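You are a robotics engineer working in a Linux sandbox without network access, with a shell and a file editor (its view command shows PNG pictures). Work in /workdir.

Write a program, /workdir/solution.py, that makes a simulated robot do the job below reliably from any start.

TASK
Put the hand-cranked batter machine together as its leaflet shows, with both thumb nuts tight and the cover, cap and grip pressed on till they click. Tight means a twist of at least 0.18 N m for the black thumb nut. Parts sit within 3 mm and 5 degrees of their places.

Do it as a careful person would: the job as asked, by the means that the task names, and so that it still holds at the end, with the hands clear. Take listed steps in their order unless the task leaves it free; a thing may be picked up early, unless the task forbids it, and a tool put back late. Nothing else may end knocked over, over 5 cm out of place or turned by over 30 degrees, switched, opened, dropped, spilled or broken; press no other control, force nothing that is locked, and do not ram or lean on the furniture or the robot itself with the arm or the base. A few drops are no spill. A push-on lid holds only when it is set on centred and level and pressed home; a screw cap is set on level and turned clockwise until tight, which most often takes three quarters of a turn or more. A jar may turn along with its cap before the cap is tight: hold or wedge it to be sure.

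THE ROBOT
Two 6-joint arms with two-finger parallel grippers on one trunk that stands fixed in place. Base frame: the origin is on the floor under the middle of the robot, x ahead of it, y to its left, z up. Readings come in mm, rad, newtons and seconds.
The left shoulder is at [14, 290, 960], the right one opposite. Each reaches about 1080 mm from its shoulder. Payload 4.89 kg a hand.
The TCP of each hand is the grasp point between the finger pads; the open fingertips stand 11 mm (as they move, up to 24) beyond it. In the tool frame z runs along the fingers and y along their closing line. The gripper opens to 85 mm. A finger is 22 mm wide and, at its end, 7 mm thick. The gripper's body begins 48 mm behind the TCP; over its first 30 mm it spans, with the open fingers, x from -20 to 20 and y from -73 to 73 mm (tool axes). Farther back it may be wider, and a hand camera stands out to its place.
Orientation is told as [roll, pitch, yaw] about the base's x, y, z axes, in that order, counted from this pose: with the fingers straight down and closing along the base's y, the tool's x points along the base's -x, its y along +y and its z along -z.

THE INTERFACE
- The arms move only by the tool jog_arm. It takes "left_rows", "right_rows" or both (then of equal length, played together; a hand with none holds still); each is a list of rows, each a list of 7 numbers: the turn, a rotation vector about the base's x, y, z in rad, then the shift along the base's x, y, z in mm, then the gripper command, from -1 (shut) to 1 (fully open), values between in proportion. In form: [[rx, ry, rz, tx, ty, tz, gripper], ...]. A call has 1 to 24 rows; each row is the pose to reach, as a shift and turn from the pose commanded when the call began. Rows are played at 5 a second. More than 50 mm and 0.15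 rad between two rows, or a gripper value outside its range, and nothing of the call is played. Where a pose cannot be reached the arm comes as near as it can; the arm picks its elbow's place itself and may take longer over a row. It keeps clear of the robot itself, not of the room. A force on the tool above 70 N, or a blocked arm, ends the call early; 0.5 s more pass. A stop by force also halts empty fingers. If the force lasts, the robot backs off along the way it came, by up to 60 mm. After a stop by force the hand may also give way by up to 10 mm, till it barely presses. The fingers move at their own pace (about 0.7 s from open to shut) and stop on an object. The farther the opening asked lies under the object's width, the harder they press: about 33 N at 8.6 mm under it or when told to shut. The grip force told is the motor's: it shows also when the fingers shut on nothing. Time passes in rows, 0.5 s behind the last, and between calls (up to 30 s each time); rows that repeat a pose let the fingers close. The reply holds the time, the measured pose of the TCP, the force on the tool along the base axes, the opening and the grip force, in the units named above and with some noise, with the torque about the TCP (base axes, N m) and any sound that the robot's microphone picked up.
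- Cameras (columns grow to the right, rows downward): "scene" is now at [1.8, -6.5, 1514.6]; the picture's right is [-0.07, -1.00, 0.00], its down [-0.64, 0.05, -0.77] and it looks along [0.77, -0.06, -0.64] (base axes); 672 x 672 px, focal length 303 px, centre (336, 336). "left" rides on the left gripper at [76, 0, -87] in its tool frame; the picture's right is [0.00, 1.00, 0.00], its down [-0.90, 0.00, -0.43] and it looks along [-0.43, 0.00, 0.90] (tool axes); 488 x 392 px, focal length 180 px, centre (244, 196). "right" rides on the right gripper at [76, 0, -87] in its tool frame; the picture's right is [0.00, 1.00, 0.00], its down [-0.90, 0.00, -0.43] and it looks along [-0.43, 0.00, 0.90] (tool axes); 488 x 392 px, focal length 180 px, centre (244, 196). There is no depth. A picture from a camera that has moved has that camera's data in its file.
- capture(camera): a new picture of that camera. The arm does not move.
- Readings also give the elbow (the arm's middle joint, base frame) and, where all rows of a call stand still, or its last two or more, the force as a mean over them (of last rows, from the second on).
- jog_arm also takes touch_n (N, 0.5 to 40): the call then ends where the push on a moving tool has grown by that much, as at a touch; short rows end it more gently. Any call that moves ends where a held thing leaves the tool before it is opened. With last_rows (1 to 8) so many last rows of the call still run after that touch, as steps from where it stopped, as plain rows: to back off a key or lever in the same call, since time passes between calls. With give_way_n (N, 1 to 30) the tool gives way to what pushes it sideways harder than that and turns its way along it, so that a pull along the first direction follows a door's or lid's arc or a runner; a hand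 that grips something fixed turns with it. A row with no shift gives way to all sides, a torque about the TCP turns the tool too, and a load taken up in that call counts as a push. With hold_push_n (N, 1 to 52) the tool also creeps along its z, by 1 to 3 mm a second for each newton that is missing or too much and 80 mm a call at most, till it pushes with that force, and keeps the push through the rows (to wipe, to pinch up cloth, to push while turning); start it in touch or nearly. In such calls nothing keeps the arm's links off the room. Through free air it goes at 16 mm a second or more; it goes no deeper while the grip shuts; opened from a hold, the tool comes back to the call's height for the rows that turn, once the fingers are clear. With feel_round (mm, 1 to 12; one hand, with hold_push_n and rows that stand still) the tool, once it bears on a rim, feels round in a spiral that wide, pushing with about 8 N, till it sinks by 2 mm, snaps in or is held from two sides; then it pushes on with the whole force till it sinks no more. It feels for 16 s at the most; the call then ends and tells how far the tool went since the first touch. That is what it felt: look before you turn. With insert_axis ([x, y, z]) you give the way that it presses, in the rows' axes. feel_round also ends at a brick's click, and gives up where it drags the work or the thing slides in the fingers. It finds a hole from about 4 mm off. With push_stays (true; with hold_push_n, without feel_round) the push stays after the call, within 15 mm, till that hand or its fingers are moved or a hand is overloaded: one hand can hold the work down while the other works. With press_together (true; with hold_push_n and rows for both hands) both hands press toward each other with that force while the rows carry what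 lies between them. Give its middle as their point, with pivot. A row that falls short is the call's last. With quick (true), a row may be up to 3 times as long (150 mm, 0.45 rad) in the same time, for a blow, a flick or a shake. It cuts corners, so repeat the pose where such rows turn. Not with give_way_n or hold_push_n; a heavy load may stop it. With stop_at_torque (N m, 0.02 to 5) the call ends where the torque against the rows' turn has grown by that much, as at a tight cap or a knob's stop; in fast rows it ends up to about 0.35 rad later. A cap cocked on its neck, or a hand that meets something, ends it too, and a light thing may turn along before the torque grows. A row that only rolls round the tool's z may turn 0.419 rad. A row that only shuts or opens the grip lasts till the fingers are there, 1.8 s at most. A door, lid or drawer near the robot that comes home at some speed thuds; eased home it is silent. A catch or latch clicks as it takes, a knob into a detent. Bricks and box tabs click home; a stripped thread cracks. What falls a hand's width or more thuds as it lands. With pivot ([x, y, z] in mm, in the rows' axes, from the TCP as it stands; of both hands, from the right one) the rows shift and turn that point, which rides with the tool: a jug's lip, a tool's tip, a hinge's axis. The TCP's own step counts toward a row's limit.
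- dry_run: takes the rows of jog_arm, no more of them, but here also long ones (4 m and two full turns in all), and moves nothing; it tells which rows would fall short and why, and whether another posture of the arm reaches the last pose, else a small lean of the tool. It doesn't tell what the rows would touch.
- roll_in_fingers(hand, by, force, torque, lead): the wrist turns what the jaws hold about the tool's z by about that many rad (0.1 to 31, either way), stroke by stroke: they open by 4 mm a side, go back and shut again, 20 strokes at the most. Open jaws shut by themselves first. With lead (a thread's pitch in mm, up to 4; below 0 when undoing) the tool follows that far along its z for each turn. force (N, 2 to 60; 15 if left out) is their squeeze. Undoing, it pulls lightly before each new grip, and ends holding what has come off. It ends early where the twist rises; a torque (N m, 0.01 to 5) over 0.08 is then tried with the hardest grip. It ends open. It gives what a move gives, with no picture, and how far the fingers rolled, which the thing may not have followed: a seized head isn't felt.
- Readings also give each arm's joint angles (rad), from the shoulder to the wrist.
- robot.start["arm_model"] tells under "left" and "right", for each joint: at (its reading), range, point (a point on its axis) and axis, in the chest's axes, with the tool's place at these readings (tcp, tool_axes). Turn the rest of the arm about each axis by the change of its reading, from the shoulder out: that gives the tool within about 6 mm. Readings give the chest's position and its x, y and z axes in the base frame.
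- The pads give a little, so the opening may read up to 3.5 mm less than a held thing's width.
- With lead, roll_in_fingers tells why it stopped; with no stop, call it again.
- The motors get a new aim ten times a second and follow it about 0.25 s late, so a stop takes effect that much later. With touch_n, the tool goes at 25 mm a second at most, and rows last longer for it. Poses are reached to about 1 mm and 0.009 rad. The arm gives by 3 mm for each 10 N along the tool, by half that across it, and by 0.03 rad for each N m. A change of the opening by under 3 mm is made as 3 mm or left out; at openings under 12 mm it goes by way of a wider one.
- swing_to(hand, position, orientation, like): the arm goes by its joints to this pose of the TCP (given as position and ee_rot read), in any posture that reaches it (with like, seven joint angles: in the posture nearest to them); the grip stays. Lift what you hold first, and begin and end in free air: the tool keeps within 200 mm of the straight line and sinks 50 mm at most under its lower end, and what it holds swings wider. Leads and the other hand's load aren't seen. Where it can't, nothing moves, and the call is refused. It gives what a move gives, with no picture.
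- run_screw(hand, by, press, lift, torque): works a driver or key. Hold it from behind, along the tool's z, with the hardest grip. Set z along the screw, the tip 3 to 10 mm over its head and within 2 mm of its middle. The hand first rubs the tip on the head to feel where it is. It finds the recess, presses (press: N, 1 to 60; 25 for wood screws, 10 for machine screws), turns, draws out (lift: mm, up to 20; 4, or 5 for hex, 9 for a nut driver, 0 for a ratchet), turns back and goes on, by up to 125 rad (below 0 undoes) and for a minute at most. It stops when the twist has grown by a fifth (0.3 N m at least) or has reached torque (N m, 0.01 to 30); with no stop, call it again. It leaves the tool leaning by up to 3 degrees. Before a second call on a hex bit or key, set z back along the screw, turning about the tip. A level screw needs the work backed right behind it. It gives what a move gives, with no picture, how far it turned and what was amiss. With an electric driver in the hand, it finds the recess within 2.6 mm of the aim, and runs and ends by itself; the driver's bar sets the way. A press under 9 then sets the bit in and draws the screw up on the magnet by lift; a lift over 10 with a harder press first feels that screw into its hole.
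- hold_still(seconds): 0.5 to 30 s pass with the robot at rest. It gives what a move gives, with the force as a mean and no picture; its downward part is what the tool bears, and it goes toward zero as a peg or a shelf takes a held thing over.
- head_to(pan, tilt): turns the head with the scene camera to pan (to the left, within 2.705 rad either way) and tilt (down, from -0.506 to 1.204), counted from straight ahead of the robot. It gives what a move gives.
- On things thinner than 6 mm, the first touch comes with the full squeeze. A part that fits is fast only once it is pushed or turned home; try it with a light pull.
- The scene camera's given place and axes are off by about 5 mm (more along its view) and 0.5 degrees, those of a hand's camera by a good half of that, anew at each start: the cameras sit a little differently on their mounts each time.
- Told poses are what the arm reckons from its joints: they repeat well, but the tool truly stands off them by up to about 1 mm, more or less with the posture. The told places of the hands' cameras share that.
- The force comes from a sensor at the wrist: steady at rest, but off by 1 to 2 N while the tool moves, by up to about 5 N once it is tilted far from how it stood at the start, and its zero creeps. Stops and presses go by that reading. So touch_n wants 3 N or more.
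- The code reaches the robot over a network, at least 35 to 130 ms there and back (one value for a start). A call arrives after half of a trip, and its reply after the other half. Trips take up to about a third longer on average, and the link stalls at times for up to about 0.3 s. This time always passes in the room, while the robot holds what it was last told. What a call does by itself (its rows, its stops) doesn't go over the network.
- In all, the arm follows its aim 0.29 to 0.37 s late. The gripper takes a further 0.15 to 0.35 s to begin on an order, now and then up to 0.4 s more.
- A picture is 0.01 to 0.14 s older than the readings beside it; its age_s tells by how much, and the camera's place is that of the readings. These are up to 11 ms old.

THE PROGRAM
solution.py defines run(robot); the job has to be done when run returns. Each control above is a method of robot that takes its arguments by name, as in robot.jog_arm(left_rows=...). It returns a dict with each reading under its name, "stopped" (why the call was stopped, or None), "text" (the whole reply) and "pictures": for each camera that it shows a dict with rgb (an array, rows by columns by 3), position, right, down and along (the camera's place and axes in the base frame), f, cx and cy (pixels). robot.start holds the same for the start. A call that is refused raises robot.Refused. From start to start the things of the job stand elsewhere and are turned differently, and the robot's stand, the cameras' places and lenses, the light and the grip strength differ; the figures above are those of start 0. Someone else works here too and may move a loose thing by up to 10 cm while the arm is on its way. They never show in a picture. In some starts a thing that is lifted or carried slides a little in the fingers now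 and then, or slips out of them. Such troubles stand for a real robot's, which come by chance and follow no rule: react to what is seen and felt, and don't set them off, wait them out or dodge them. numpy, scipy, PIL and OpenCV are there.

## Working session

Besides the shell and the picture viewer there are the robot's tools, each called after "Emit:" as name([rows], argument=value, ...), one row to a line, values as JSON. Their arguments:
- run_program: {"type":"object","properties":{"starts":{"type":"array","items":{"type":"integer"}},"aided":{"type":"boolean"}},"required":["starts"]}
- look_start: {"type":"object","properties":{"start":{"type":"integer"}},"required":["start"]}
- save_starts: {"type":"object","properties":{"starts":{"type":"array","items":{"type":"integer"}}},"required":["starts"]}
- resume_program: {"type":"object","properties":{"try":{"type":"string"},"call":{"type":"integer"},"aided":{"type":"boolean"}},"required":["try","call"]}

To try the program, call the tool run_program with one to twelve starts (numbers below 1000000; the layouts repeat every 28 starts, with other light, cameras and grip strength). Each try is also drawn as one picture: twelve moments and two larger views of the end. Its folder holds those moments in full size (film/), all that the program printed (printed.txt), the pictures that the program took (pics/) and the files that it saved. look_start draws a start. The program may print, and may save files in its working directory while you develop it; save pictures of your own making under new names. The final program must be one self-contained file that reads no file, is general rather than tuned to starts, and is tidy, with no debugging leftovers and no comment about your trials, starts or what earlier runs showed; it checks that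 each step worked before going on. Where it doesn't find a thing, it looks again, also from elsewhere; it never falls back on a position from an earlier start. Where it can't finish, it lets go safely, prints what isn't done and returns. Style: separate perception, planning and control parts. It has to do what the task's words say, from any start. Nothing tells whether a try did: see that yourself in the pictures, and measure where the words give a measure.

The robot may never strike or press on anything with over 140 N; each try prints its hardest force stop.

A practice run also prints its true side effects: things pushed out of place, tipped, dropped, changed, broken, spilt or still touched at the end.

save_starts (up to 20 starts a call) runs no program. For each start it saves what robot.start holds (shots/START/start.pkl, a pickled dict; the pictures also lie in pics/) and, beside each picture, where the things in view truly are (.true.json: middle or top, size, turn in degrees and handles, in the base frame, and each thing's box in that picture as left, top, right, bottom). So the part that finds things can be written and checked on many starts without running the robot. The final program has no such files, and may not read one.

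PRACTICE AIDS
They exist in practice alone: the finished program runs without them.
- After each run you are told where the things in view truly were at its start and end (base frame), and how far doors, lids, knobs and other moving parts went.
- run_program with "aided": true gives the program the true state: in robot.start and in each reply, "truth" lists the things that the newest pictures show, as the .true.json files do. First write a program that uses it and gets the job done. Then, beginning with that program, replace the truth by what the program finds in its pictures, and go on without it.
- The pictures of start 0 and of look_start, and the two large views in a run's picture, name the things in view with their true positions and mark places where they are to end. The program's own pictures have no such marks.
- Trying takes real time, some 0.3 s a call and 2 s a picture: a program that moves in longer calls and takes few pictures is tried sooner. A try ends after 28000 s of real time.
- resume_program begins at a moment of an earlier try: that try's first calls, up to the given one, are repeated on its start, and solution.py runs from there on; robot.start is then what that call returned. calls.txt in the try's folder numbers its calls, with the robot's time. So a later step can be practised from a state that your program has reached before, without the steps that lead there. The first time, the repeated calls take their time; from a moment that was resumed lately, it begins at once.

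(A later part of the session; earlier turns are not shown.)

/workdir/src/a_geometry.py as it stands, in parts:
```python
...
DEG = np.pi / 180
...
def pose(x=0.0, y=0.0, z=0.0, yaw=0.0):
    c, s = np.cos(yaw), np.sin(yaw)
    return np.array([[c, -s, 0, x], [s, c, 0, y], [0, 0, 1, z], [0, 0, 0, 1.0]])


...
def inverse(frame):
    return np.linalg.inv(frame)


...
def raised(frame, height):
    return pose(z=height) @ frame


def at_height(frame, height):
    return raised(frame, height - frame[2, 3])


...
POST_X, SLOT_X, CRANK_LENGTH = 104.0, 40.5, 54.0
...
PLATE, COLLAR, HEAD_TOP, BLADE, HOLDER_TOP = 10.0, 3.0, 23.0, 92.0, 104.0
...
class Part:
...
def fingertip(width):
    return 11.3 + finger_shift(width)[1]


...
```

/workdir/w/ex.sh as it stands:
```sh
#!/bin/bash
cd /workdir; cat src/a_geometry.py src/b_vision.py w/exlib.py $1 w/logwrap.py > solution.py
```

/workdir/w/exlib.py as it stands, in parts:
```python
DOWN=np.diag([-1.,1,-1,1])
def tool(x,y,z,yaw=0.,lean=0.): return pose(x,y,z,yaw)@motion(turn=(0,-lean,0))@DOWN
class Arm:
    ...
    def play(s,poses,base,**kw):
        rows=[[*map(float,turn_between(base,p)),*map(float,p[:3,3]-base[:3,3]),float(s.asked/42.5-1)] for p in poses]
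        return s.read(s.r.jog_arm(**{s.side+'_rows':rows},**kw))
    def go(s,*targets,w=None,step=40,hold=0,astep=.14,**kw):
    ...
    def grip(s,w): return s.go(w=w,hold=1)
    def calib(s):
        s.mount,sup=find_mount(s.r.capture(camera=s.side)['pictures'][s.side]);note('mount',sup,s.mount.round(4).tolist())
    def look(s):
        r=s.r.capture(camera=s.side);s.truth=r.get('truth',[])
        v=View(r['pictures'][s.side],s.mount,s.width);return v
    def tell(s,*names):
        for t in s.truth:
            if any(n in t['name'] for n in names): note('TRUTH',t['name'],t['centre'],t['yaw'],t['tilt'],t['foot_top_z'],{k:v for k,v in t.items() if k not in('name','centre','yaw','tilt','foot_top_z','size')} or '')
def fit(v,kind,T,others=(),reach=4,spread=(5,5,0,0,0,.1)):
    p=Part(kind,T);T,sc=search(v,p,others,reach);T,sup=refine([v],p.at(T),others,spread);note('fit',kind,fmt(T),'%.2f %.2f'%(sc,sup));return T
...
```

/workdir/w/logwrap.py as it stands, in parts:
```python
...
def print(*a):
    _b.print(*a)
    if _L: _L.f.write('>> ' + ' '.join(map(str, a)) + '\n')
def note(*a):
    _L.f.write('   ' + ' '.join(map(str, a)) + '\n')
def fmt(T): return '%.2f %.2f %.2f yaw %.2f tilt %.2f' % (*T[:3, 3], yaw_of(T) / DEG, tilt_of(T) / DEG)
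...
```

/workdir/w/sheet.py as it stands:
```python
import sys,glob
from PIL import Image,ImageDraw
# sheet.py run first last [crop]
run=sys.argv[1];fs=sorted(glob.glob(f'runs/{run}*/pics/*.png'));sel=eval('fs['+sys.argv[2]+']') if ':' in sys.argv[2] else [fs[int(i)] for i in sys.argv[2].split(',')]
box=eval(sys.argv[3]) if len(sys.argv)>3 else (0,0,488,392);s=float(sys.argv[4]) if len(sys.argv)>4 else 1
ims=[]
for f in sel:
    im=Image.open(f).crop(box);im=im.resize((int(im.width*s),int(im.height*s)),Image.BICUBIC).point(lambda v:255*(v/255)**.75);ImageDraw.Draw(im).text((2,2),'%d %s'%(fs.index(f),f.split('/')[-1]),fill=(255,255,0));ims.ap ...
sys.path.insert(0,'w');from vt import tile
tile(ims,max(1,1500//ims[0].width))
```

```bash
cd /workdir; cat > w/last.sh <<'E'
#!/bin/bash
d=$(ls -d /workdir/runs/${1:-}*|tail -1); sed -E "s/ \[[^]]*\] (\{[^|]*)? ?\| / \1| /; s/stopped in row/row/; s/the force on the tool changed by as much.*/touch/; s/, /,/g" $d/calls_log.txt | grep -v "capture {" | cut -c1-260
E
chmod +x w/last.sh; w/last.sh
```

```text
   mount 0.7916666666666666 [[-0.0009,-0.9001,-0.4357,74.3373],[1.0,-0.001,-0.0002,-0.3376],[-0.0003,-0.4357,0.9001,-83.2749],[0.0,0.0,0.0,1.0]]
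#2 294.9s jog_ l n10 | p [599.6,329.7,999.6] r [-0.007,0.0,0.002] F [0.5,-0.1,0.3] T [-0.01,0.07,0.01] w 85.0 gf 0 
#3 298.2s jog_ r n13 | p [670.4,-82.1,812.7] r [0.0,0.0,0.0] F [0.3,0.5,-0.4] T [-0.04,0.06,0.05] w 49.9 gf 0 
   fit nut 669.47 -82.15 740.00 yaw -0.00 tilt 0.00 0.95 0.94
#5 299.7s jog_ r n3 | p [669.7,-82.2,767.4] r [0.0,0.002,0.0] F [-0.3,0.0,-1.0] T [0.03,-0.02,0.05] w 49.9 gf 0 
#6 301.2s jog_ r n1 | p [669.7,-82.2,767.6] r [0.0,0.0,0.0] F [-0.2,-0.3,-0.9] T [0.09,-0.01,0.05] w 28.1 gf 33 
   fit nut 669.26 -82.02 740.00 yaw -0.00 tilt 0.00 0.79 0.85
   0.48 0.04 27.44 yaw 0.00 tilt 0.00
#8 303.8s jog_ r n9 | p [776.3,-130.9,923.1] r [0.0,0.002,0.0] F [-0.2,0.6,-1.6] T [-0.1,-0.01,0.04] w 28.1 gf 33 
   fit bridge 791.14 -27.47 862.72 yaw -83.91 tilt 0.00 0.63 0.82
#10 305.1s jog_ r n2 | p [801.8,-130.0,916.9] r [0.0,0.0,0.0] F [-1.0,-0.4,-0.8] T [0.06,-0.11,0.01] w 28.1 gf 33 
#11 307.2s jog_ r n13 {'touch_n': 5} | p [801.3,-130.2,909.1] r [0.0,0.0,0.0] F [-0.6,-0.5,-0.2] T [0.05,-0.01,0.05] w 28.1 gf 33 {'stopped': 'row 7 (right hand): touch
   TRUTH black thumb nut [779.0,77.0,882.0] -169.0 0 [874.0,891.0] 
   TRUTH black thumb nut [801.0,-130.0,890.0] -90.0 0 [881.0,898.0] 
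#13 309.8s jog_ r n7 {'stop_at_torque': 0.1} | p [801.0,-130.4,908.6] r [-0.002,-0.002,-2.642] F [-4.5,0.0,-0.4] T [-0.07,-0.11,0.08] w 28.1 gf 33 
#14 311.1s jog_ r n1 | p [801.9,-130.6,908.8] r [-0.009,0.004,-2.644] F [0.1,0.0,-0.3] T [0.01,0.04,0.04] w 40.2 gf 0 
#15 314.7s jog_ r n14 | p [801.3,-130.1,909.0] r [-0.007,-0.002,2.968] F [-0.6,0.0,-0.9] T [0.02,-0.07,0.02] w 40.2 gf 0 
#16 316.2s jog_ r n1 | p [801.3,-130.4,909.2] r [-0.005,0.0,2.969] F [0.0,-0.2,-1.0] T [0.01,0.01,0.02] w 27.7 gf 19 
#17 320.9s jog_ r n14 {'stop_at_torque': 0.1} | p [801.4,-130.5,908.1] r [-0.005,0.0,-2.644] F [-1.2,-1.0,-0.5] T [0.12,-0.17,0.07] w 27.7 gf 19 
#18 322.2s jog_ r n1 | p [801.4,-130.5,908.2] r [-0.005,0.0,-2.644] F [-1.1,-0.8,-0.5] T [0.11,-0.16,0.03] w 40.2 gf 0 
#19 325.7s jog_ r n14 | p [801.5,-130.5,908.0] r [-0.002,-0.002,2.969] F [-0.3,-0.2,-0.2] T [0.04,-0.01,0.04] w 40.2 gf 0 
#20 327.3s jog_ r n1 | p [801.5,-130.6,908.1] r [-0.002,-0.002,2.969] F [-0.4,-0.3,-0.3] T [0.04,-0.04,0.06] w 27.3 gf 18 
#21 330.8s jog_ r n14 {'stop_at_torque': 0.1} | p [801.3,-130.3,907.0] r [0.0,0.002,-2.639] F [-0.2,-1.1,-0.4] T [0.13,-0.01,0.06] w 27.3 gf 18 
#22 332.1s jog_ r n1 | p [801.4,-130.3,907.0] r [0.0,0.002,-2.639] F [-0.3,-1.2,-0.2] T [0.18,-0.03,0.04] w 40.6 gf 0 
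#23 335.6s jog_ r n14 | p [801.3,-130.2,906.8] r [-0.007,-0.002,2.967] F [-0.3,0.0,-0.8] T [0.0,-0.05,0.03] w 40.6 gf 0 
#24 336.8s jog_ r n1 | p [801.3,-130.6,906.9] r [-0.007,-0.002,2.967] F [-0.5,-0.2,-1.1] T [-0.03,-0.05,0.03] w 28.1 gf 19 
#25 340.7s jog_ r n14 {'stop_at_torque': 0.1} | p [801.4,-130.6,905.7] r [-0.005,0.003,-2.642] F [-1.0,-0.7,-0.9] T [0.07,-0.11,0.06] w 28.1 gf 19 
#26 342.0s jog_ r n1 | p [801.4,-130.6,905.8] r [-0.005,0.003,-2.642] F [-0.5,-0.9,-0.8] T [0.12,-0.04,0.03] w 40.2 gf 0 
#27 345.5s jog_ r n14 | p [801.4,-130.0,905.5] r [-0.002,0.002,2.972] F [-1.2,-0.5,-0.5] T [0.09,-0.16,0.03] w 40.2 gf 0 
#28 347.0s jog_ r n1 | p [801.2,-130.6,905.6] r [-0.005,0.002,2.963] F [0.0,-0.4,-0.4] T [-0.1,-0.01,0.02] w 28.1 gf 19 
#29 351.8s jog_ r n14 {'stop_at_torque': 0.1} | p [801.4,-130.3,904.6] r [-0.005,0.002,-2.644] F [-0.5,0.2,-1.1] T [-0.06,-0.08,0.06] w 28.1 gf 18 
#30 353.1s jog_ r n1 | p [801.4,-130.3,904.6] r [-0.005,0.002,-2.644] F [-0.7,0.3,-0.9] T [-0.04,-0.09,0.03] w 40.2 gf 0 
#31 356.6s jog_ r n14 | p [801.5,-130.0,904.3] r [-0.003,0.0,2.965] F [-0.6,-0.9,-1.3] T [0.15,-0.07,0.03] w 40.2 gf 0 
#32 358.1s jog_ r n1 | p [801.5,-130.4,904.4] r [-0.002,0.0,2.963] F [-0.6,-0.3,-0.9] T [0.03,-0.07,0.01] w 27.3 gf 19 
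#33 362.9s jog_ r n14 {'stop_at_torque': 0.1} | p [801.4,-130.5,903.3] r [-0.005,0.002,-2.644] F [-0.2,-0.5,-0.7] T [0.03,-0.03,0.06] w 27.3 gf 19 
#34 364.2s jog_ r n1 | p [801.4,-130.5,903.4] r [-0.005,0.002,-2.644] F [-0.1,-0.3,-0.7] T [0.05,-0.01,0.05] w 40.6 gf 0 
#35 367.9s jog_ r n14 | p [801.4,-130.6,903.3] r [-0.001,0.0,2.967] F [0.0,-0.1,-0.9] T [0.03,0.01,0.02] w 40.6 gf 0 
#36 369.2s jog_ r n1 | p [801.4,-130.6,903.3] r [-0.001,0.0,2.967] F [-0.3,0.1,-1.0] T [0.01,-0.02,0.01] w 27.7 gf 18 
#37 372.9s jog_ r n11 {'stop_at_torque': 0.1} | p [801.2,-130.3,902.4] r [-0.003,0.005,-1.34] F [-1.2,-1.6,-0.5] T [0.18,-0.11,0.06] w 27.7 gf 19 
#38 374.3s jog_ r n1 | p [801.2,-130.3,902.4] r [-0.003,0.005,-1.34] F [-0.5,-1.4,-0.5] T [0.21,-0.07,0.04] w 40.2 gf 0 
#39 400.0s roll r n1 {'by': 25.0,'lead': 1.25,'torque': 0.3} | p [801.2,-130.4,901.8] r [-0.004,0.002,-0.349] F [-0.2,0.4,-0.6] T [-0.04,-0.01,0.04] w 41.3 gf 0 {'stopped': 'the twist at the wrist rose to the torque asked for','fingers rolled': 2.845,'strokes'
   TRUTH black thumb nut [779.0,77.0,882.0] -169.0 0 [874.0,891.0] 
   TRUTH black thumb nut [801.0,-130.0,882.0] -95.0 0 [874.0,891.0] 
#41 401.2s jog_ r n2 | p [801.4,-130.5,961.6] r [-0.004,0.0,-0.349] F [0.2,-0.1,-1.5] T [0.03,0.04,0.01] w 41.3 gf 0 
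#42 402.6s jog_ r n3 | p [801.3,-130.5,961.9] r [-0.003,0.002,-0.002] F [-0.5,0.1,-1.0] T [-0.01,-0.05,0.01] w 41.3 gf 0 
#43 405.1s jog_ r n9 | p [908.9,-318.7,906.5] r [0.0,-0.349,-0.382] F [-0.6,0.4,-0.9] T [-0.04,-0.1,0.02] w 41.3 gf 0 
   fit holder 901.99 -359.62 740.00 yaw -111.81 tilt 0.00 0.70 0.54
   fit beater 916.98 -322.07 844.00 yaw -112.52 tilt 0.00 0.90 0.85
#45 406.6s jog_ r n3 | p [909.1,-318.8,876.7] r [0.0,-0.349,-0.391] F [-0.1,-0.1,-0.2] T [0.01,0.0,0.02] w 41.3 gf 0 
   fit beater 916.45 -322.18 844.00 yaw -113.14 tilt 0.00 0.81 0.76
#47 408.2s jog_ r n1 | p [909.1,-318.7,876.6] r [0.0,-0.349,-0.391] F [0.0,-0.2,-0.5] T [0.04,-0.01,0.03] w 10.1 gf 32 
   fit beater 916.29 -322.21 844.00 yaw -111.04 tilt 0.00 0.71 0.74
#49 410.7s jog_ r n8 | p [909.1,-318.9,986.5] r [0.0,-0.347,-0.391] F [0.0,-0.4,-1.2] T [0.05,0.0,0.02] w 10.1 gf 32 
#50 412.0s jog_ r n3 | p [909.2,-318.6,1031.6] r [0.0,-0.349,-0.391] F [-0.1,0.1,-1.9] T [-0.01,-0.04,0.0] w 10.1 gf 33 
   TRUTH paddle beater [917.0,-322.0,964.0] -112.0 0 [907.0,1022.0] 
   TRUTH paddle beater [887.0,-397.0,809.0] -112.0 0 [752.0,867.0] 
   TRUTH beater holder [902.0,-360.0,792.0] -112.0 0 [740.0,844.0] 
   fit beater 916.58 -321.53 998.74 yaw -112.09 tilt 0.70 0.73 0.95
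#52 415.0s jog_ r n11 | p [779.1,12.5,1006.6] r [-0.002,-0.349,0.081] F [-0.4,0.1,-0.8] T [0.01,-0.01,0.02] w 10.1 gf 33 
   TRUTH paddle beater [788.0,13.0,939.0] -85.0 0 [882.0,997.0] 
   TRUTH paddle beater [887.0,-397.0,809.0] -112.0 0 [752.0,867.0] 
   fit beater 786.79 12.66 973.72 yaw -87.48 tilt 0.16 0.66 0.95
#54 419.1s jog_ r n16 {'touch_n': 5} | p [778.5,12.8,926.1] r [-0.002,-0.349,0.081] F [-0.2,-0.1,-1.2] T [0.02,-0.01,0.04] w 10.1 gf 33 
   TRUTH paddle beater [787.0,13.0,859.0] -85.0 0 [802.0,917.0] 
   TRUTH paddle beater [887.0,-397.0,809.0] -112.0 0 [752.0,867.0] 
   goal 778.85 12.53 906.61 yaw -175.21 tilt 159.98
#56 422.4s jog_ r n12 {'touch_n': 5} | p [778.6,12.3,906.4] r [-0.002,-0.347,0.089] F [-0.5,0.0,-0.3] T [0.0,-0.04,0.02] w 10.1 gf 33 {'stopped': 'row 12 (right hand): touch
   TRUTH paddle beater [787.0,13.0,840.0] -85.0 0 [782.0,897.0] 
   TRUTH paddle beater [887.0,-397.0,809.0] -112.0 0 [752.0,867.0] 
#58 423.8s jog_ r n1 | p [778.6,12.3,906.4] r [-0.002,-0.347,0.089] F [-0.2,0.4,-0.5] T [-0.04,-0.01,0.0] w 30.0 gf 0 
#59 424.9s jog_ r n2 | p [778.8,12.0,936.8] r [-0.002,-0.347,0.089] F [-0.1,0.2,-0.8] T [-0.01,-0.01,0.0] w 30.0 gf 0 
   TRUTH paddle beater [787.0,13.0,839.0] -85.0 0 [782.0,897.0] 
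   TRUTH paddle beater [887.0,-397.0,809.0] -112.0 0 [752.0,867.0] 
   fit beater 787.40 13.14 873.12 yaw -85.52 tilt 0.00 0.71 0.94
#61 426.7s jog_ r n1 | p [778.8,12.1,959.7] r [-0.002,-0.347,0.089] F [-0.6,-0.5,-0.9] T [0.08,-0.08,0.04] w 40.2 gf 0 
#62 430.2s jog_ r n14 | p [879.0,-394.3,906.1] r [0.002,-0.356,-0.382] F [-0.5,-0.5,0.0] T [0.09,-0.05,0.06] w 40.2 gf 0 
   fit holder 901.67 -360.15 740.00 yaw -111.72 tilt 0.00 0.68 0.64
   fit beater 886.43 -397.14 844.00 yaw -112.36 tilt 0.00 0.88 0.85
#64 431.8s jog_ r n3 | p [878.8,-393.1,876.9] r [-0.002,-0.347,-0.391] F [-0.5,-0.8,-0.8] T [0.09,-0.07,0.07] w 40.2 gf 0 
   fit beater 886.20 -396.77 844.00 yaw -111.26 tilt 0.00 0.76 0.82
#66 433.6s jog_ r n1 | p [878.8,-393.2,877.0] r [-0.002,-0.347,-0.391] F [-0.2,-0.6,-0.6] T [0.09,-0.02,0.06] w 10.1 gf 32 
   fit beater 886.36 -395.70 844.00 yaw -112.61 tilt 0.00 0.68 0.75
#68 436.0s jog_ r n8 | p [878.7,-393.6,986.6] r [-0.002,-0.347,-0.391] F [0.0,-0.2,-1.8] T [0.01,-0.02,0.02] w 10.1 gf 33 
#69 437.4s jog_ r n3 | p [878.6,-393.5,1031.8] r [-0.002,-0.347,-0.391] F [0.1,-0.6,-1.7] T [0.07,0.02,0.03] w 10.1 gf 33 
   TRUTH paddle beater [787.0,13.0,839.0] -85.0 0 [782.0,897.0] 
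   TRUTH paddle beater [887.0,-397.0,964.0] -112.0 0 [907.0,1022.0] 
   TRUTH beater holder [902.0,-360.0,792.0] -112.0 0 [740.0,844.0] 
   fit beater 885.93 -396.63 998.83 yaw -108.83 tilt 0.67 0.72 0.88
#71 440.6s jog_ r n11 | p [787.4,-69.0,1006.5] r [-0.003,-0.349,0.11] F [0.1,0.5,-1.5] T [-0.04,0.0,0.0] w 10.1 gf 33 
   TRUTH paddle beater [787.0,13.0,839.0] -85.0 0 [782.0,897.0] 
   TRUTH paddle beater [797.0,-68.0,939.0] -84.0 0 [881.0,997.0] 
   TRUTH beater holder [902.0,-360.0,792.0] -112.0 0 [740.0,844.0] 
   fit beater 795.19 -67.49 973.62 yaw -83.87 tilt 0.00 0.66 0.71
#73 444.6s jog_ r n16 {'touch_n': 5} | p [787.6,-69.0,927.3] r [-0.003,-0.349,0.11] F [-0.7,-0.3,-1.4] T [0.07,-0.11,0.04] w 10.1 gf 33 
   TRUTH paddle beater [787.0,13.0,839.0] -85.0 0 [782.0,897.0] 
   TRUTH paddle beater [797.0,-68.0,860.0] -84.0 0 [802.0,917.0] 
   TRUTH beater holder [902.0,-360.0,792.0] -112.0 0 [740.0,844.0] 
   goal 787.44 -69.13 906.77 yaw -173.62 tilt 160.06
#75 447.9s jog_ r n12 {'touch_n': 5} | p [786.6,-68.5,907.0] r [0.0,-0.347,0.11] F [-0.9,-0.1,-0.2] T [0.13,-0.02,0.06] w 10.1 gf 33 {'stopped': 'row 12 (right hand): touch
   TRUTH paddle beater [787.0,13.0,839.0] -85.0 0 [782.0,897.0] 
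   TRUTH paddle beater [796.0,-68.0,840.0] -84.0 0 [782.0,897.0] 
   TRUTH beater holder [902.0,-360.0,792.0] -112.0 0 [740.0,844.0] 
#77 449.5s jog_ r n1 | p [787.6,-69.6,907.0] r [0.0,-0.347,0.11] F [-0.7,-0.3,-0.9] T [0.05,-0.11,0.04] w 30.0 gf 0 
#78 450.6s jog_ r n2 | p [787.7,-69.9,936.8] r [0.0,-0.347,0.11] F [-0.1,0.3,-1.3] T [-0.01,-0.02,-0.01] w 30.0 gf 0 
   TRUTH paddle beater [787.0,13.0,839.0] -85.0 0 [782.0,897.0] 
   TRUTH paddle beater [796.0,-68.0,839.0] -83.0 0 [782.0,897.0] 
   TRUTH beater holder [902.0,-360.0,792.0] -112.0 0 [740.0,844.0] 
   fit beater 796.66 -67.55 872.54 yaw -85.28 tilt 0.00 0.69 0.86
#80 452.4s jog_ r n1 | p [787.5,-69.9,960.1] r [0.0,-0.347,0.11] F [-0.3,-0.3,-0.8] T [0.08,-0.05,0.03] w 40.2 gf 0 
>> real time 262 cpu 2
```

```bash
cd /workdir && tail -1 runs/009_start0/calls.txt; cat >> w/exlib.py <<'E'
def pickup(A,kind,T,G,w,name,spread=(5,5,0,0,0,.1),top=960):
    A.go(at_height(A.pose,top),at_height(T@G,top),raised(T@G,45),w=w,hold=1);v=A.look();T=fit(v,kind,T,spread=spread)
    A.go(T@G,step=25,hold=1);v=A.look();T=fit(v,kind,T,spread=spread);A.grip(0);v=A.look();T=fit(v,kind,T,spread=spread);G=inverse(T)@v.tool;note('G',fmt(G@DOWN))
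    A.go(at_height(A.pose,top),hold=1);v=A.look();fit(v,kind,v.tool@inverse(G),spread=spread);A.tell(name);return G
def putdown(A,kind,goal,G,above,name,oth=(),touch=6,top=960):
    A.go(at_height(goal@G,top),raised(goal@G,above),hold=1);v=A.look();fit(v,kind,v.tool@inverse(G),oth);A.tell(name);note('goal',fmt(goal),fmt(goal@G@DOWN))
    A.go(raised(goal@G,-4),step=2,touch_n=touch);v=A.look();A.tell(name);return A.pose[2,3]-(goal@G)[2,3]
def leave(A,kind,goal,w,name,oth=()):
    A.grip(w);A.go(raised(A.pose,30),hold=1);v=A.look();A.tell(name);fit(v,kind,goal,oth,spread=(3,3,3,0,0,.1))
E
cat > w/e5.py <<'E'
def run(robot):
    R=Arm(robot,'right');R.grip(85);R.calib()
    bridge=pose(790.9,-27.4,864,-83.94*DEG);B=[Part('bridge',bridge)]
    for s,T,a in((-1,pose(679,-235,740,-64*DEG),170),(1,pose(853,-212,740,-83*DEG),90)):
        b=bridge@pose(s*SLOT_X,0,PLATE);R.go(b@tool(0,45,45,np.pi/2),w=60,hold=1);v=R.look();b=fit(v,'beater',b,B);R.tell('beater')
        G=pickup(R,'small gear',T,tool(0,0,2+fingertip(31),a*DEG),50,'small')
        goal=b@pose(0,0,COLLAR,0 if s>0 else np.pi)
        if s<0:R.go(tool(*R.pose[:3,3],0))
        gap=putdown(R,'small gear',goal,G,24,'small',B+[Part('beater',b)]);note('gap',gap)
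        if gap>2: r=R.go(hold=2,hold_push_n=8,feel_round=3);print(r['text'].split('head pan')[1])
        leave(R,'small gear',goal,42,'small',B+[Part('beater',b)])
    G=pickup(R,'large gear',pose(645,-322,740,-113*DEG),tool(0,0,29+fingertip(10),np.pi/2),35,'large',top=990)
    goal=raised(bridge,PLATE)
    gap=putdown(R,'large gear',goal,G,22,'gear',B,top=990);note('gap',gap)
    leave(R,'large gear',goal,35,'gear',B)
E
w/ex.sh w/e5.py
```

```text
167 452.4 s jog_arm
```

Emit:
resume_program(try="runs/009_start0", call=167, aided=true)

```text
start 0: the program ran to its end; ended at 520 s after 52 calls; force stops 0; side effects: none; picture: runs/010_start0/film.png
truly, at the start (base frame, mm): batter machine stand middle [790.0, -27.0, 813.0], turned -84.0 degrees; enamel batter bowl middle [708.0, 271.0, 786.0], turned -113.0 degrees; gear bridge middle [933.0, 213.0, 762.0], turned -92.0 degrees; paddle beater middle [917.0, -322.0, 809.0], turned -112.0 degrees; small gear middle [679.0, -235.0, 746.0], turned -64.0 degrees; paddle beater middle [887.0, -397.0, 809.0], turned -112.0 degrees; small gear middle [853.0, -212.0, 746.0], turned -83.0 degrees; large gear middle [645.0, -322.0, 764.0], turned -113.0 degrees; crank arm middle [658.0, 107.0, 755.0], turned -77.0 degrees; black thumb nut middle [649.0, 5.0, 748.0], turned -107.0 degrees; black thumb nut middle [670.0, -82.0, 748.0], turned -91.0 degrees; gear cover middle [758.0, -367.0, 754.0], turned -90.0 degrees; wooden crank grip middle [658.0, -161.0, 758.0], turned -108.0 degrees
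truly, at the end (base frame, mm): batter machine stand middle [790.0, -27.0, 813.0], turned -84.0 degrees; enamel batter bowl middle [791.0, -27.0, 802.0], turned -117.0 degrees; gear bridge middle [791.0, -27.0, 874.0], turned -84.0 degrees; paddle beater middle [787.0, 13.0, 839.0], turned -82.0 degrees; small gear middle [787.0, 13.0, 883.0], turned 97.0 degrees; paddle beater middle [796.0, -68.0, 839.0], turned -86.0 degrees; small gear middle [796.0, -68.0, 883.0], turned -84.0 degrees; large gear middle [791.0, -27.0, 898.0], turned -84.0 degrees; crank arm middle [658.0, 107.0, 755.0], turned -77.0 degrees; black thumb nut middle [779.0, 77.0, 882.0], turned -169.0 degrees; black thumb nut middle [801.0, -130.0, 882.0], turned -95.0 degrees; gear cover middle [758.0, -367.0, 754.0], turned -90.0 degrees; red hub cap middle [904.0, -98.0, 747.0], turned -92.0 degrees; wooden crank grip middle [658.0, -161.0, 758.0], turned -108.0 degrees; batter machine leaflet middle [1106.0, 9.0, 873.0], turned -89.0 degrees; drying rest middle [933.0, 213.0, 746.0], turned -92.0 degrees
real time 84 cpu 2
```

```bash
cd /workdir && w/last.sh | sed -E 's/ T \[[^]]*\]//' | grep -v "TRUTH gear [bc]"; python3 w/sheet.py 010 -24: "(174,170,314,310)" 1.75
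```

```text
#1 454.3s jog_ r n1 | p [787.7,-69.9,960.1] r [0.0,-0.347,0.11] F [-0.2,-0.3,-0.6] w 85.0 gf 0 
   mount 0.8208333333333333 [[-0.0011,-0.9001,-0.4357,74.282],[1.0,-0.0009,-0.0007,-0.298],[0.0003,-0.4357,0.9001,-83.2575],[0.0,0.0,0.0,1.0]]
#3 456.1s jog_ r n4 | p [830.3,18.3,918.3] r [-0.002,-0.002,0.108] F [-0.8,0.2,-2.1] w 60.5 gf 0 
   fit beater 787.50 12.89 874.00 yaw -82.30 tilt 0.00 0.65 0.85
   TRUTH paddle beater [787.0,13.0,839.0] -85.0 0 [782.0,897.0] 
   TRUTH paddle beater [796.0,-68.0,839.0] -83.0 0 [782.0,897.0] 
#5 460.9s jog_ r n20 | p [680.1,-235.3,812.2] r [0.001,0.007,1.85] F [-0.6,-0.4,-1.0] w 50.3 gf 0 
   fit small gear 678.48 -235.81 740.00 yaw -64.24 tilt 0.00 0.80 0.83
#7 462.4s jog_ r n3 | p [678.1,-235.6,766.3] r [-0.002,-0.002,1.85] F [-0.2,-0.4,0.0] w 50.3 gf 0 
   fit small gear 678.40 -235.99 740.00 yaw -64.25 tilt 0.00 0.76 0.83
#9 464.7s jog_ r n1 | p [678.1,-235.7,766.4] r [-0.002,-0.002,1.85] F [-0.5,-0.4,0.2] w 31.2 gf 33 
   fit small gear 677.88 -235.97 740.00 yaw -64.29 tilt 0.00 0.73 0.83
   G 0.17 0.43 25.99 yaw 170.33 tilt 0.45
#11 466.7s jog_ r n6 | p [678.1,-235.8,960.6] r [-0.002,-0.002,1.85] F [-0.1,-0.2,-1.5] w 31.2 gf 33 
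   fit small gear 677.84 -235.79 934.02 yaw -64.58 tilt 0.17 0.71 0.77
   TRUTH small gear [678.0,-235.0,940.0] -64.0 0 [934.0,946.0] 
   TRUTH small gear [853.0,-212.0,746.0] -83.0 0 [740.0,752.0] 
#13 470.4s jog_ r n14 | p [678.1,-235.8,960.2] r [0.003,-0.004,-0.003] F [-0.1,0.0,-0.7] w 31.2 gf 33 
#14 473.9s jog_ r n14 | p [786.7,13.5,927.0] r [-0.002,0.0,-1.602] F [-0.6,-0.1,-0.6] w 31.2 gf 33 
   fit small gear 787.22 13.35 900.78 yaw 97.99 tilt 0.00 0.90 0.91
   TRUTH small gear [787.0,13.0,907.0] 98.0 0 [900.0,913.0] 
   TRUTH small gear [853.0,-212.0,746.0] -83.0 0 [740.0,752.0] 
   goal 787.50 12.89 877.00 yaw 97.70 tilt 0.00 787.05 13.01 902.99 yaw -91.96 tilt 0.45
#16 478.0s jog_ r n15 {'touch_n': 6} | p [787.2,13.3,903.1] r [-0.002,0.0,-1.602] F [-0.6,-0.6,0.1] w 31.2 gf 32 {'stopped': 'row 15 (right hand): touch
   TRUTH small gear [788.0,13.0,883.0] 98.0 0 [877.0,889.0] 
   TRUTH small gear [853.0,-212.0,746.0] -83.0 0 [740.0,752.0] 
   gap 0.10924457946384791
#18 479.4s jog_ r n1 | p [787.2,13.3,903.1] r [-0.002,0.0,-1.602] F [-0.3,-0.9,-0.7] w 42.5 gf 0 
#19 480.6s jog_ r n2 | p [787.1,12.5,933.2] r [-0.002,0.0,-1.602] F [-0.5,0.0,-1.1] w 42.5 gf 0 
   TRUTH small gear [788.0,13.0,883.0] 98.0 0 [877.0,889.0] 
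   TRUTH small gear [853.0,-212.0,746.0] -83.0 0 [740.0,752.0] 
   fit small gear 787.65 12.19 875.71 yaw 98.00 tilt 0.00 0.78 0.76
#21 484.2s jog_ r n14 | p [840.6,-63.4,918.7] r [0.002,0.003,0.098] F [-0.1,0.1,-1.2] w 60.5 gf 0 
   fit beater 795.84 -67.43 874.00 yaw -85.42 tilt 0.00 0.64 0.81
   TRUTH paddle beater [787.0,13.0,839.0] -82.0 0 [782.0,897.0] 
   TRUTH paddle beater [796.0,-68.0,839.0] -83.0 0 [782.0,897.0] 
   TRUTH beater holder [902.0,-360.0,792.0] -112.0 0 [740.0,844.0] 
#23 487.3s jog_ r n11 | p [851.9,-211.8,811.5] r [0.003,0.0,0.126] F [-0.4,0.3,-0.4] w 50.3 gf 0 
   fit small gear 853.27 -211.90 740.00 yaw -83.36 tilt 0.00 0.88 0.90
#25 488.7s jog_ r n3 | p [854.1,-211.2,766.2] r [-0.005,0.0,0.117] F [-0.3,-1.0,-0.5] w 50.3 gf 0 
   fit small gear 852.50 -211.65 740.00 yaw -83.34 tilt 0.00 0.85 0.83
#27 490.8s jog_ r n1 | p [854.2,-211.3,766.4] r [-0.005,0.0,0.117] F [0.1,-1.1,-0.6] w 31.2 gf 32 
   fit small gear 852.39 -211.19 740.00 yaw -83.10 tilt 0.00 0.83 0.80
   G 0.18 1.70 26.04 yaw 89.79 tilt 0.00
#29 492.8s jog_ r n6 | p [854.1,-211.1,959.6] r [-0.005,0.002,0.117] F [-0.5,0.3,-0.8] w 31.2 gf 33 
   fit small gear 852.37 -211.06 933.36 yaw -83.12 tilt 0.70 0.78 0.80
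   TRUTH small gear [788.0,13.0,883.0] 98.0 0 [877.0,889.0] 
   TRUTH small gear [853.0,-211.0,939.0] -83.0 0 [933.0,945.0] 
#31 494.9s jog_ r n6 | p [797.2,-67.2,927.4] r [-0.004,-0.002,0.075] F [0.1,-0.8,-1.3] w 31.2 gf 33 
   fit small gear 795.58 -67.15 901.45 yaw -85.47 tilt 0.57 0.85 0.80
   TRUTH small gear [788.0,13.0,883.0] 98.0 0 [877.0,889.0] 
   TRUTH small gear [796.0,-67.0,907.0] -86.0 0 [901.0,913.0] 
   goal 795.84 -67.43 877.00 yaw -85.42 tilt 0.00 797.55 -67.47 903.04 yaw 4.37 tilt 0.00
#33 498.9s jog_ r n15 {'touch_n': 6} | p [797.1,-68.2,903.2] r [-0.004,-0.002,0.075] F [0.1,0.3,-0.2] w 31.2 gf 32 {'stopped': 'row 15 (right hand): touch
   TRUTH small gear [788.0,13.0,883.0] 98.0 0 [877.0,889.0] 
   TRUTH small gear [796.0,-68.0,883.0] -86.0 0 [877.0,889.0] 
   gap 0.15826838416933242
#35 500.3s jog_ r n1 | p [797.1,-68.2,903.2] r [-0.004,-0.002,0.075] F [-0.2,0.2,-0.6] w 42.5 gf 0 
#36 501.4s jog_ r n2 | p [797.9,-67.9,933.1] r [-0.004,-0.002,0.075] F [-0.3,-0.1,-0.9] w 42.5 gf 0 
   TRUTH small gear [788.0,13.0,883.0] 98.0 0 [877.0,889.0] 
   TRUTH small gear [796.0,-68.0,883.0] -86.0 0 [877.0,889.0] 
   fit small gear 797.02 -67.76 875.19 yaw -85.36 tilt 0.00 0.80 0.82
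#38 505.3s jog_ r n15 | p [644.9,-322.2,839.2] r [-0.005,0.002,-0.401] F [0.5,-0.5,-0.5] w 35.1 gf 0 
   fit large gear 644.27 -322.10 740.00 yaw -113.37 tilt 0.00 0.81 0.66
#40 506.7s jog_ r n3 | p [644.3,-322.1,794.5] r [0.002,0.0,-0.408] F [-0.6,-0.6,-0.3] w 35.1 gf 0 
   fit large gear 644.74 -321.98 740.00 yaw -113.29 tilt 0.00 0.71 0.59
#42 508.4s jog_ r n1 | p [644.3,-322.1,794.6] r [0.002,0.0,-0.408] F [-0.4,-0.5,-0.6] w 10.1 gf 33 
   fit large gear 644.59 -322.08 740.00 yaw -113.40 tilt 0.00 0.78 0.72
   G 0.00 -0.58 54.64 yaw 90.00 tilt 0.00
#44 510.4s jog_ r n6 | p [644.0,-321.9,990.4] r [0.002,0.0,-0.408] F [-0.9,-0.1,-1.8] w 10.1 gf 32 
   fit large gear 644.60 -322.23 935.58 yaw -113.51 tilt 0.00 0.80 0.68
   TRUTH large gear [644.0,-322.0,960.0] -113.0 0 [936.0,985.0] 
#46 513.5s jog_ r n11 | p [790.6,-27.3,950.4] r [0.0,0.0,0.104] F [-0.4,-0.6,-0.7] w 10.1 gf 33 
   fit large gear 791.25 -27.47 895.72 yaw -84.01 tilt 0.18 0.80 0.66
   TRUTH small gear [788.0,13.0,883.0] 98.0 0 [877.0,889.0] 
   TRUTH small gear [796.0,-68.0,883.0] -86.0 0 [877.0,889.0] 
   TRUTH large gear [791.0,-27.0,920.0] -84.0 0 [896.0,945.0] 
   goal 790.90 -27.40 874.00 yaw -83.94 tilt 0.00 790.32 -27.46 928.64 yaw 6.06 tilt 0.00
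#48 517.1s jog_ r n13 {'touch_n': 6} | p [790.6,-27.6,928.5] r [0.0,0.0,0.103] F [0.3,-0.9,0.3] w 10.1 gf 33 {'stopped': 'row 13 (right hand): touch
   TRUTH small gear [787.0,13.0,883.0] 97.0 0 [877.0,889.0] 
   TRUTH small gear [796.0,-68.0,883.0] -84.0 0 [877.0,889.0] 
   TRUTH large gear [791.0,-27.0,899.0] -84.0 0 [874.0,923.0] 
   gap -0.13627247920203445
#50 518.8s jog_ r n1 | p [790.6,-27.6,928.5] r [0.0,0.0,0.103] F [0.1,-0.8,-0.5] w 34.7 gf 0 
#51 519.9s jog_ r n2 | p [790.6,-27.8,958.1] r [0.0,0.0,0.103] F [-0.3,-0.7,-0.3] w 34.7 gf 0 
   TRUTH small gear [787.0,13.0,883.0] 97.0 0 [877.0,889.0] 
   TRUTH small gear [796.0,-68.0,883.0] -84.0 0 [877.0,889.0] 
   TRUTH large gear [791.0,-27.0,898.0] -84.0 0 [874.0,923.0] 
   fit large gear 791.38 -27.52 873.86 yaw -84.10 tilt 0.00 0.76 0.67
>> real time 84 cpu 2
```

View /workdir/w/a.png

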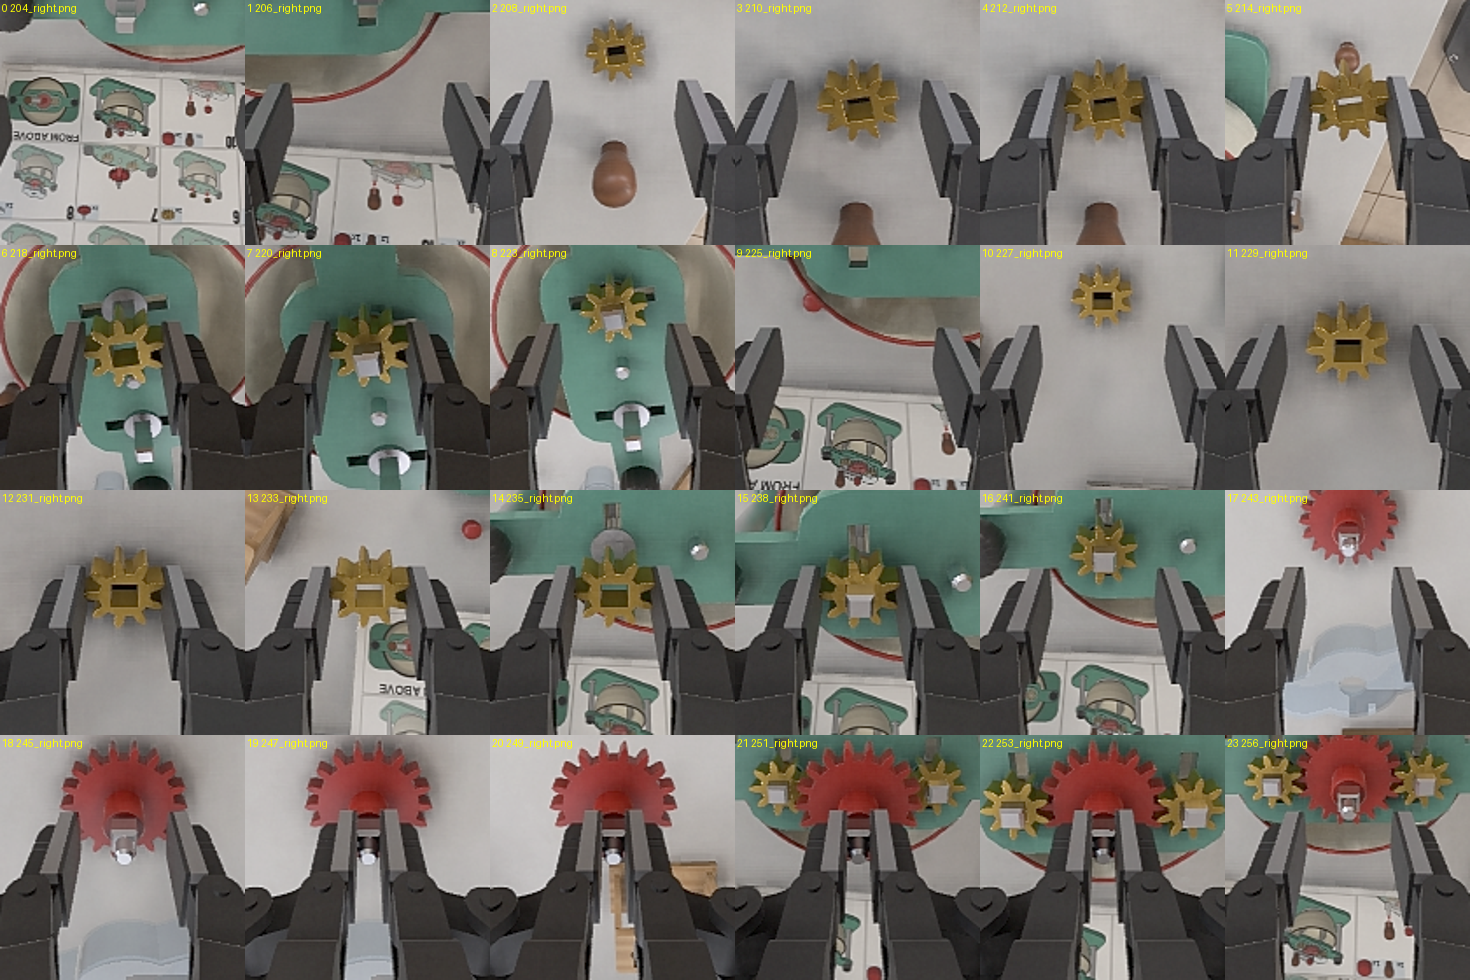

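```bash
cd /workdir && tail -2 runs/010_start0/calls.txt; cat > w/e6.py <<'E'
def press(R,name):
    for k in range(14):
        r=R.play([raised(R.pose,-1)]*2,R.pose)
        if r['stopped'] or 'click' in r['text'] or R.force[2]>46:break
    print(r['text'].split('head pan')[1],[k for k in r if 'ound' in k]);v=R.look();R.tell(name)
    R.play([raised(R.pose,max(0,R.force[2])*.3)]*2,R.pose)
def run(robot):
    R=Arm(robot,'right');L=Arm(robot,'left');R.grip(85);R.calib();L.calib()
    bridge=pose(790.9,-27.4,864,-83.94*DEG);B=[Part('bridge',bridge)];top=raised(bridge,PLATE);B+=[Part('large gear',top)]
    G=pickup(R,'cover',pose(758,-367,740,-90*DEG),tool(0,0,8+fingertip(69),0),85,'cover',top=980)
    gap=putdown(R,'cover',top,G,52,'cover',B,top=980);note('gap',gap)
    press(R,'cover')
    leave(R,'cover',top,85,'cover',B)
    R.go(at_height(R.pose,1000),tool(600,-330,1000))
    G=pickup(L,'crank',pose(652.3,131.8,740,-77*DEG),tool(27,0,1.5+fingertip(15),0),40,'crank arm',top=980)
    goal=raised(top,28)
    gap=putdown(L,'crank',goal,G,24,'crank arm',B,top=980);note('gap',gap)
    leave(L,'crank',goal,35,'crank arm',B);B+=[Part('crank',goal)]
    L.go(at_height(L.pose,1020),tool(600,330,1020))
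    for kind,T,h,w,g,ab in(('cap',pose(904,-98,740),3,19,raised(top,38.5),14),('grip',pose(658,-161,740),14,26,goal@pose(54,0,9),24)):
        G=pickup(R,kind,T,tool(0,0,h+fingertip(w),0),w+24,kind,top=1020)
        g=pose(*g[:3,3]);gap=putdown(R,kind,g,G,ab,kind,B,top=1020,touch=4);note('gap',gap)
        press(R,kind);leave(R,kind,g,w+20,kind,B)
    R.tell('crank','gear')
E
w/ex.sh w/e6.py
```

```text
218 519.9 s jog_arm
219 519.9 s capture
```

Emit:
resume_program(try="runs/010_start0", call=218, aided=true)

```text
start 0: the program ran to its end; ended at 660 s after 114 calls; force stops 0; side effects: none; picture: runs/011_start0/film.png
truly, at the start (base frame, mm): batter machine stand middle [790.0, -27.0, 813.0], turned -84.0 degrees; enamel batter bowl middle [708.0, 271.0, 786.0], turned -113.0 degrees; gear bridge middle [933.0, 213.0, 762.0], turned -92.0 degrees; paddle beater middle [917.0, -322.0, 809.0], turned -112.0 degrees; small gear middle [679.0, -235.0, 746.0], turned -64.0 degrees; paddle beater middle [887.0, -397.0, 809.0], turned -112.0 degrees; small gear middle [853.0, -212.0, 746.0], turned -83.0 degrees; large gear middle [645.0, -322.0, 764.0], turned -113.0 degrees; crank arm middle [658.0, 107.0, 755.0], turned -77.0 degrees; black thumb nut middle [649.0, 5.0, 748.0], turned -107.0 degrees; black thumb nut middle [670.0, -82.0, 748.0], turned -91.0 degrees; gear cover middle [758.0, -367.0, 754.0], turned -90.0 degrees; wooden crank grip middle [658.0, -161.0, 758.0], turned -108.0 degrees
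truly, at the end (base frame, mm): batter machine stand middle [790.0, -27.0, 813.0], turned -84.0 degrees; enamel batter bowl middle [791.0, -27.0, 802.0], turned -117.0 degrees; gear bridge middle [791.0, -27.0, 874.0], turned -84.0 degrees; paddle beater middle [787.0, 13.0, 839.0], turned -82.0 degrees; small gear middle [787.0, 13.0, 883.0], turned 97.0 degrees; paddle beater middle [796.0, -68.0, 839.0], turned -86.0 degrees; small gear middle [796.0, -68.0, 883.0], turned -84.0 degrees; large gear middle [791.0, -27.0, 898.0], turned -84.0 degrees; crank arm middle [794.0, -52.0, 918.0], turned -84.0 degrees; black thumb nut middle [779.0, 76.0, 882.0], turned -169.0 degrees; black thumb nut middle [801.0, -130.0, 882.0], turned -95.0 degrees; gear cover middle [791.0, -27.0, 888.0], turned -84.0 degrees; wooden crank grip middle [797.0, -82.0, 931.0], turned -102.0 degrees; batter machine leaflet middle [1106.0, 9.0, 873.0], turned -89.0 degrees; beater holder middle [902.0, -360.0, 792.0], turned -112.0 degrees; drying rest middle [933.0, 213.0, 746.0], turned -92.0 degrees
, tilt: [-0.075, 0.691] []
, tilt: [-0.075, 0.691] []
, tilt: [-0.075, 0.691] []
real time 339 cpu 2
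```

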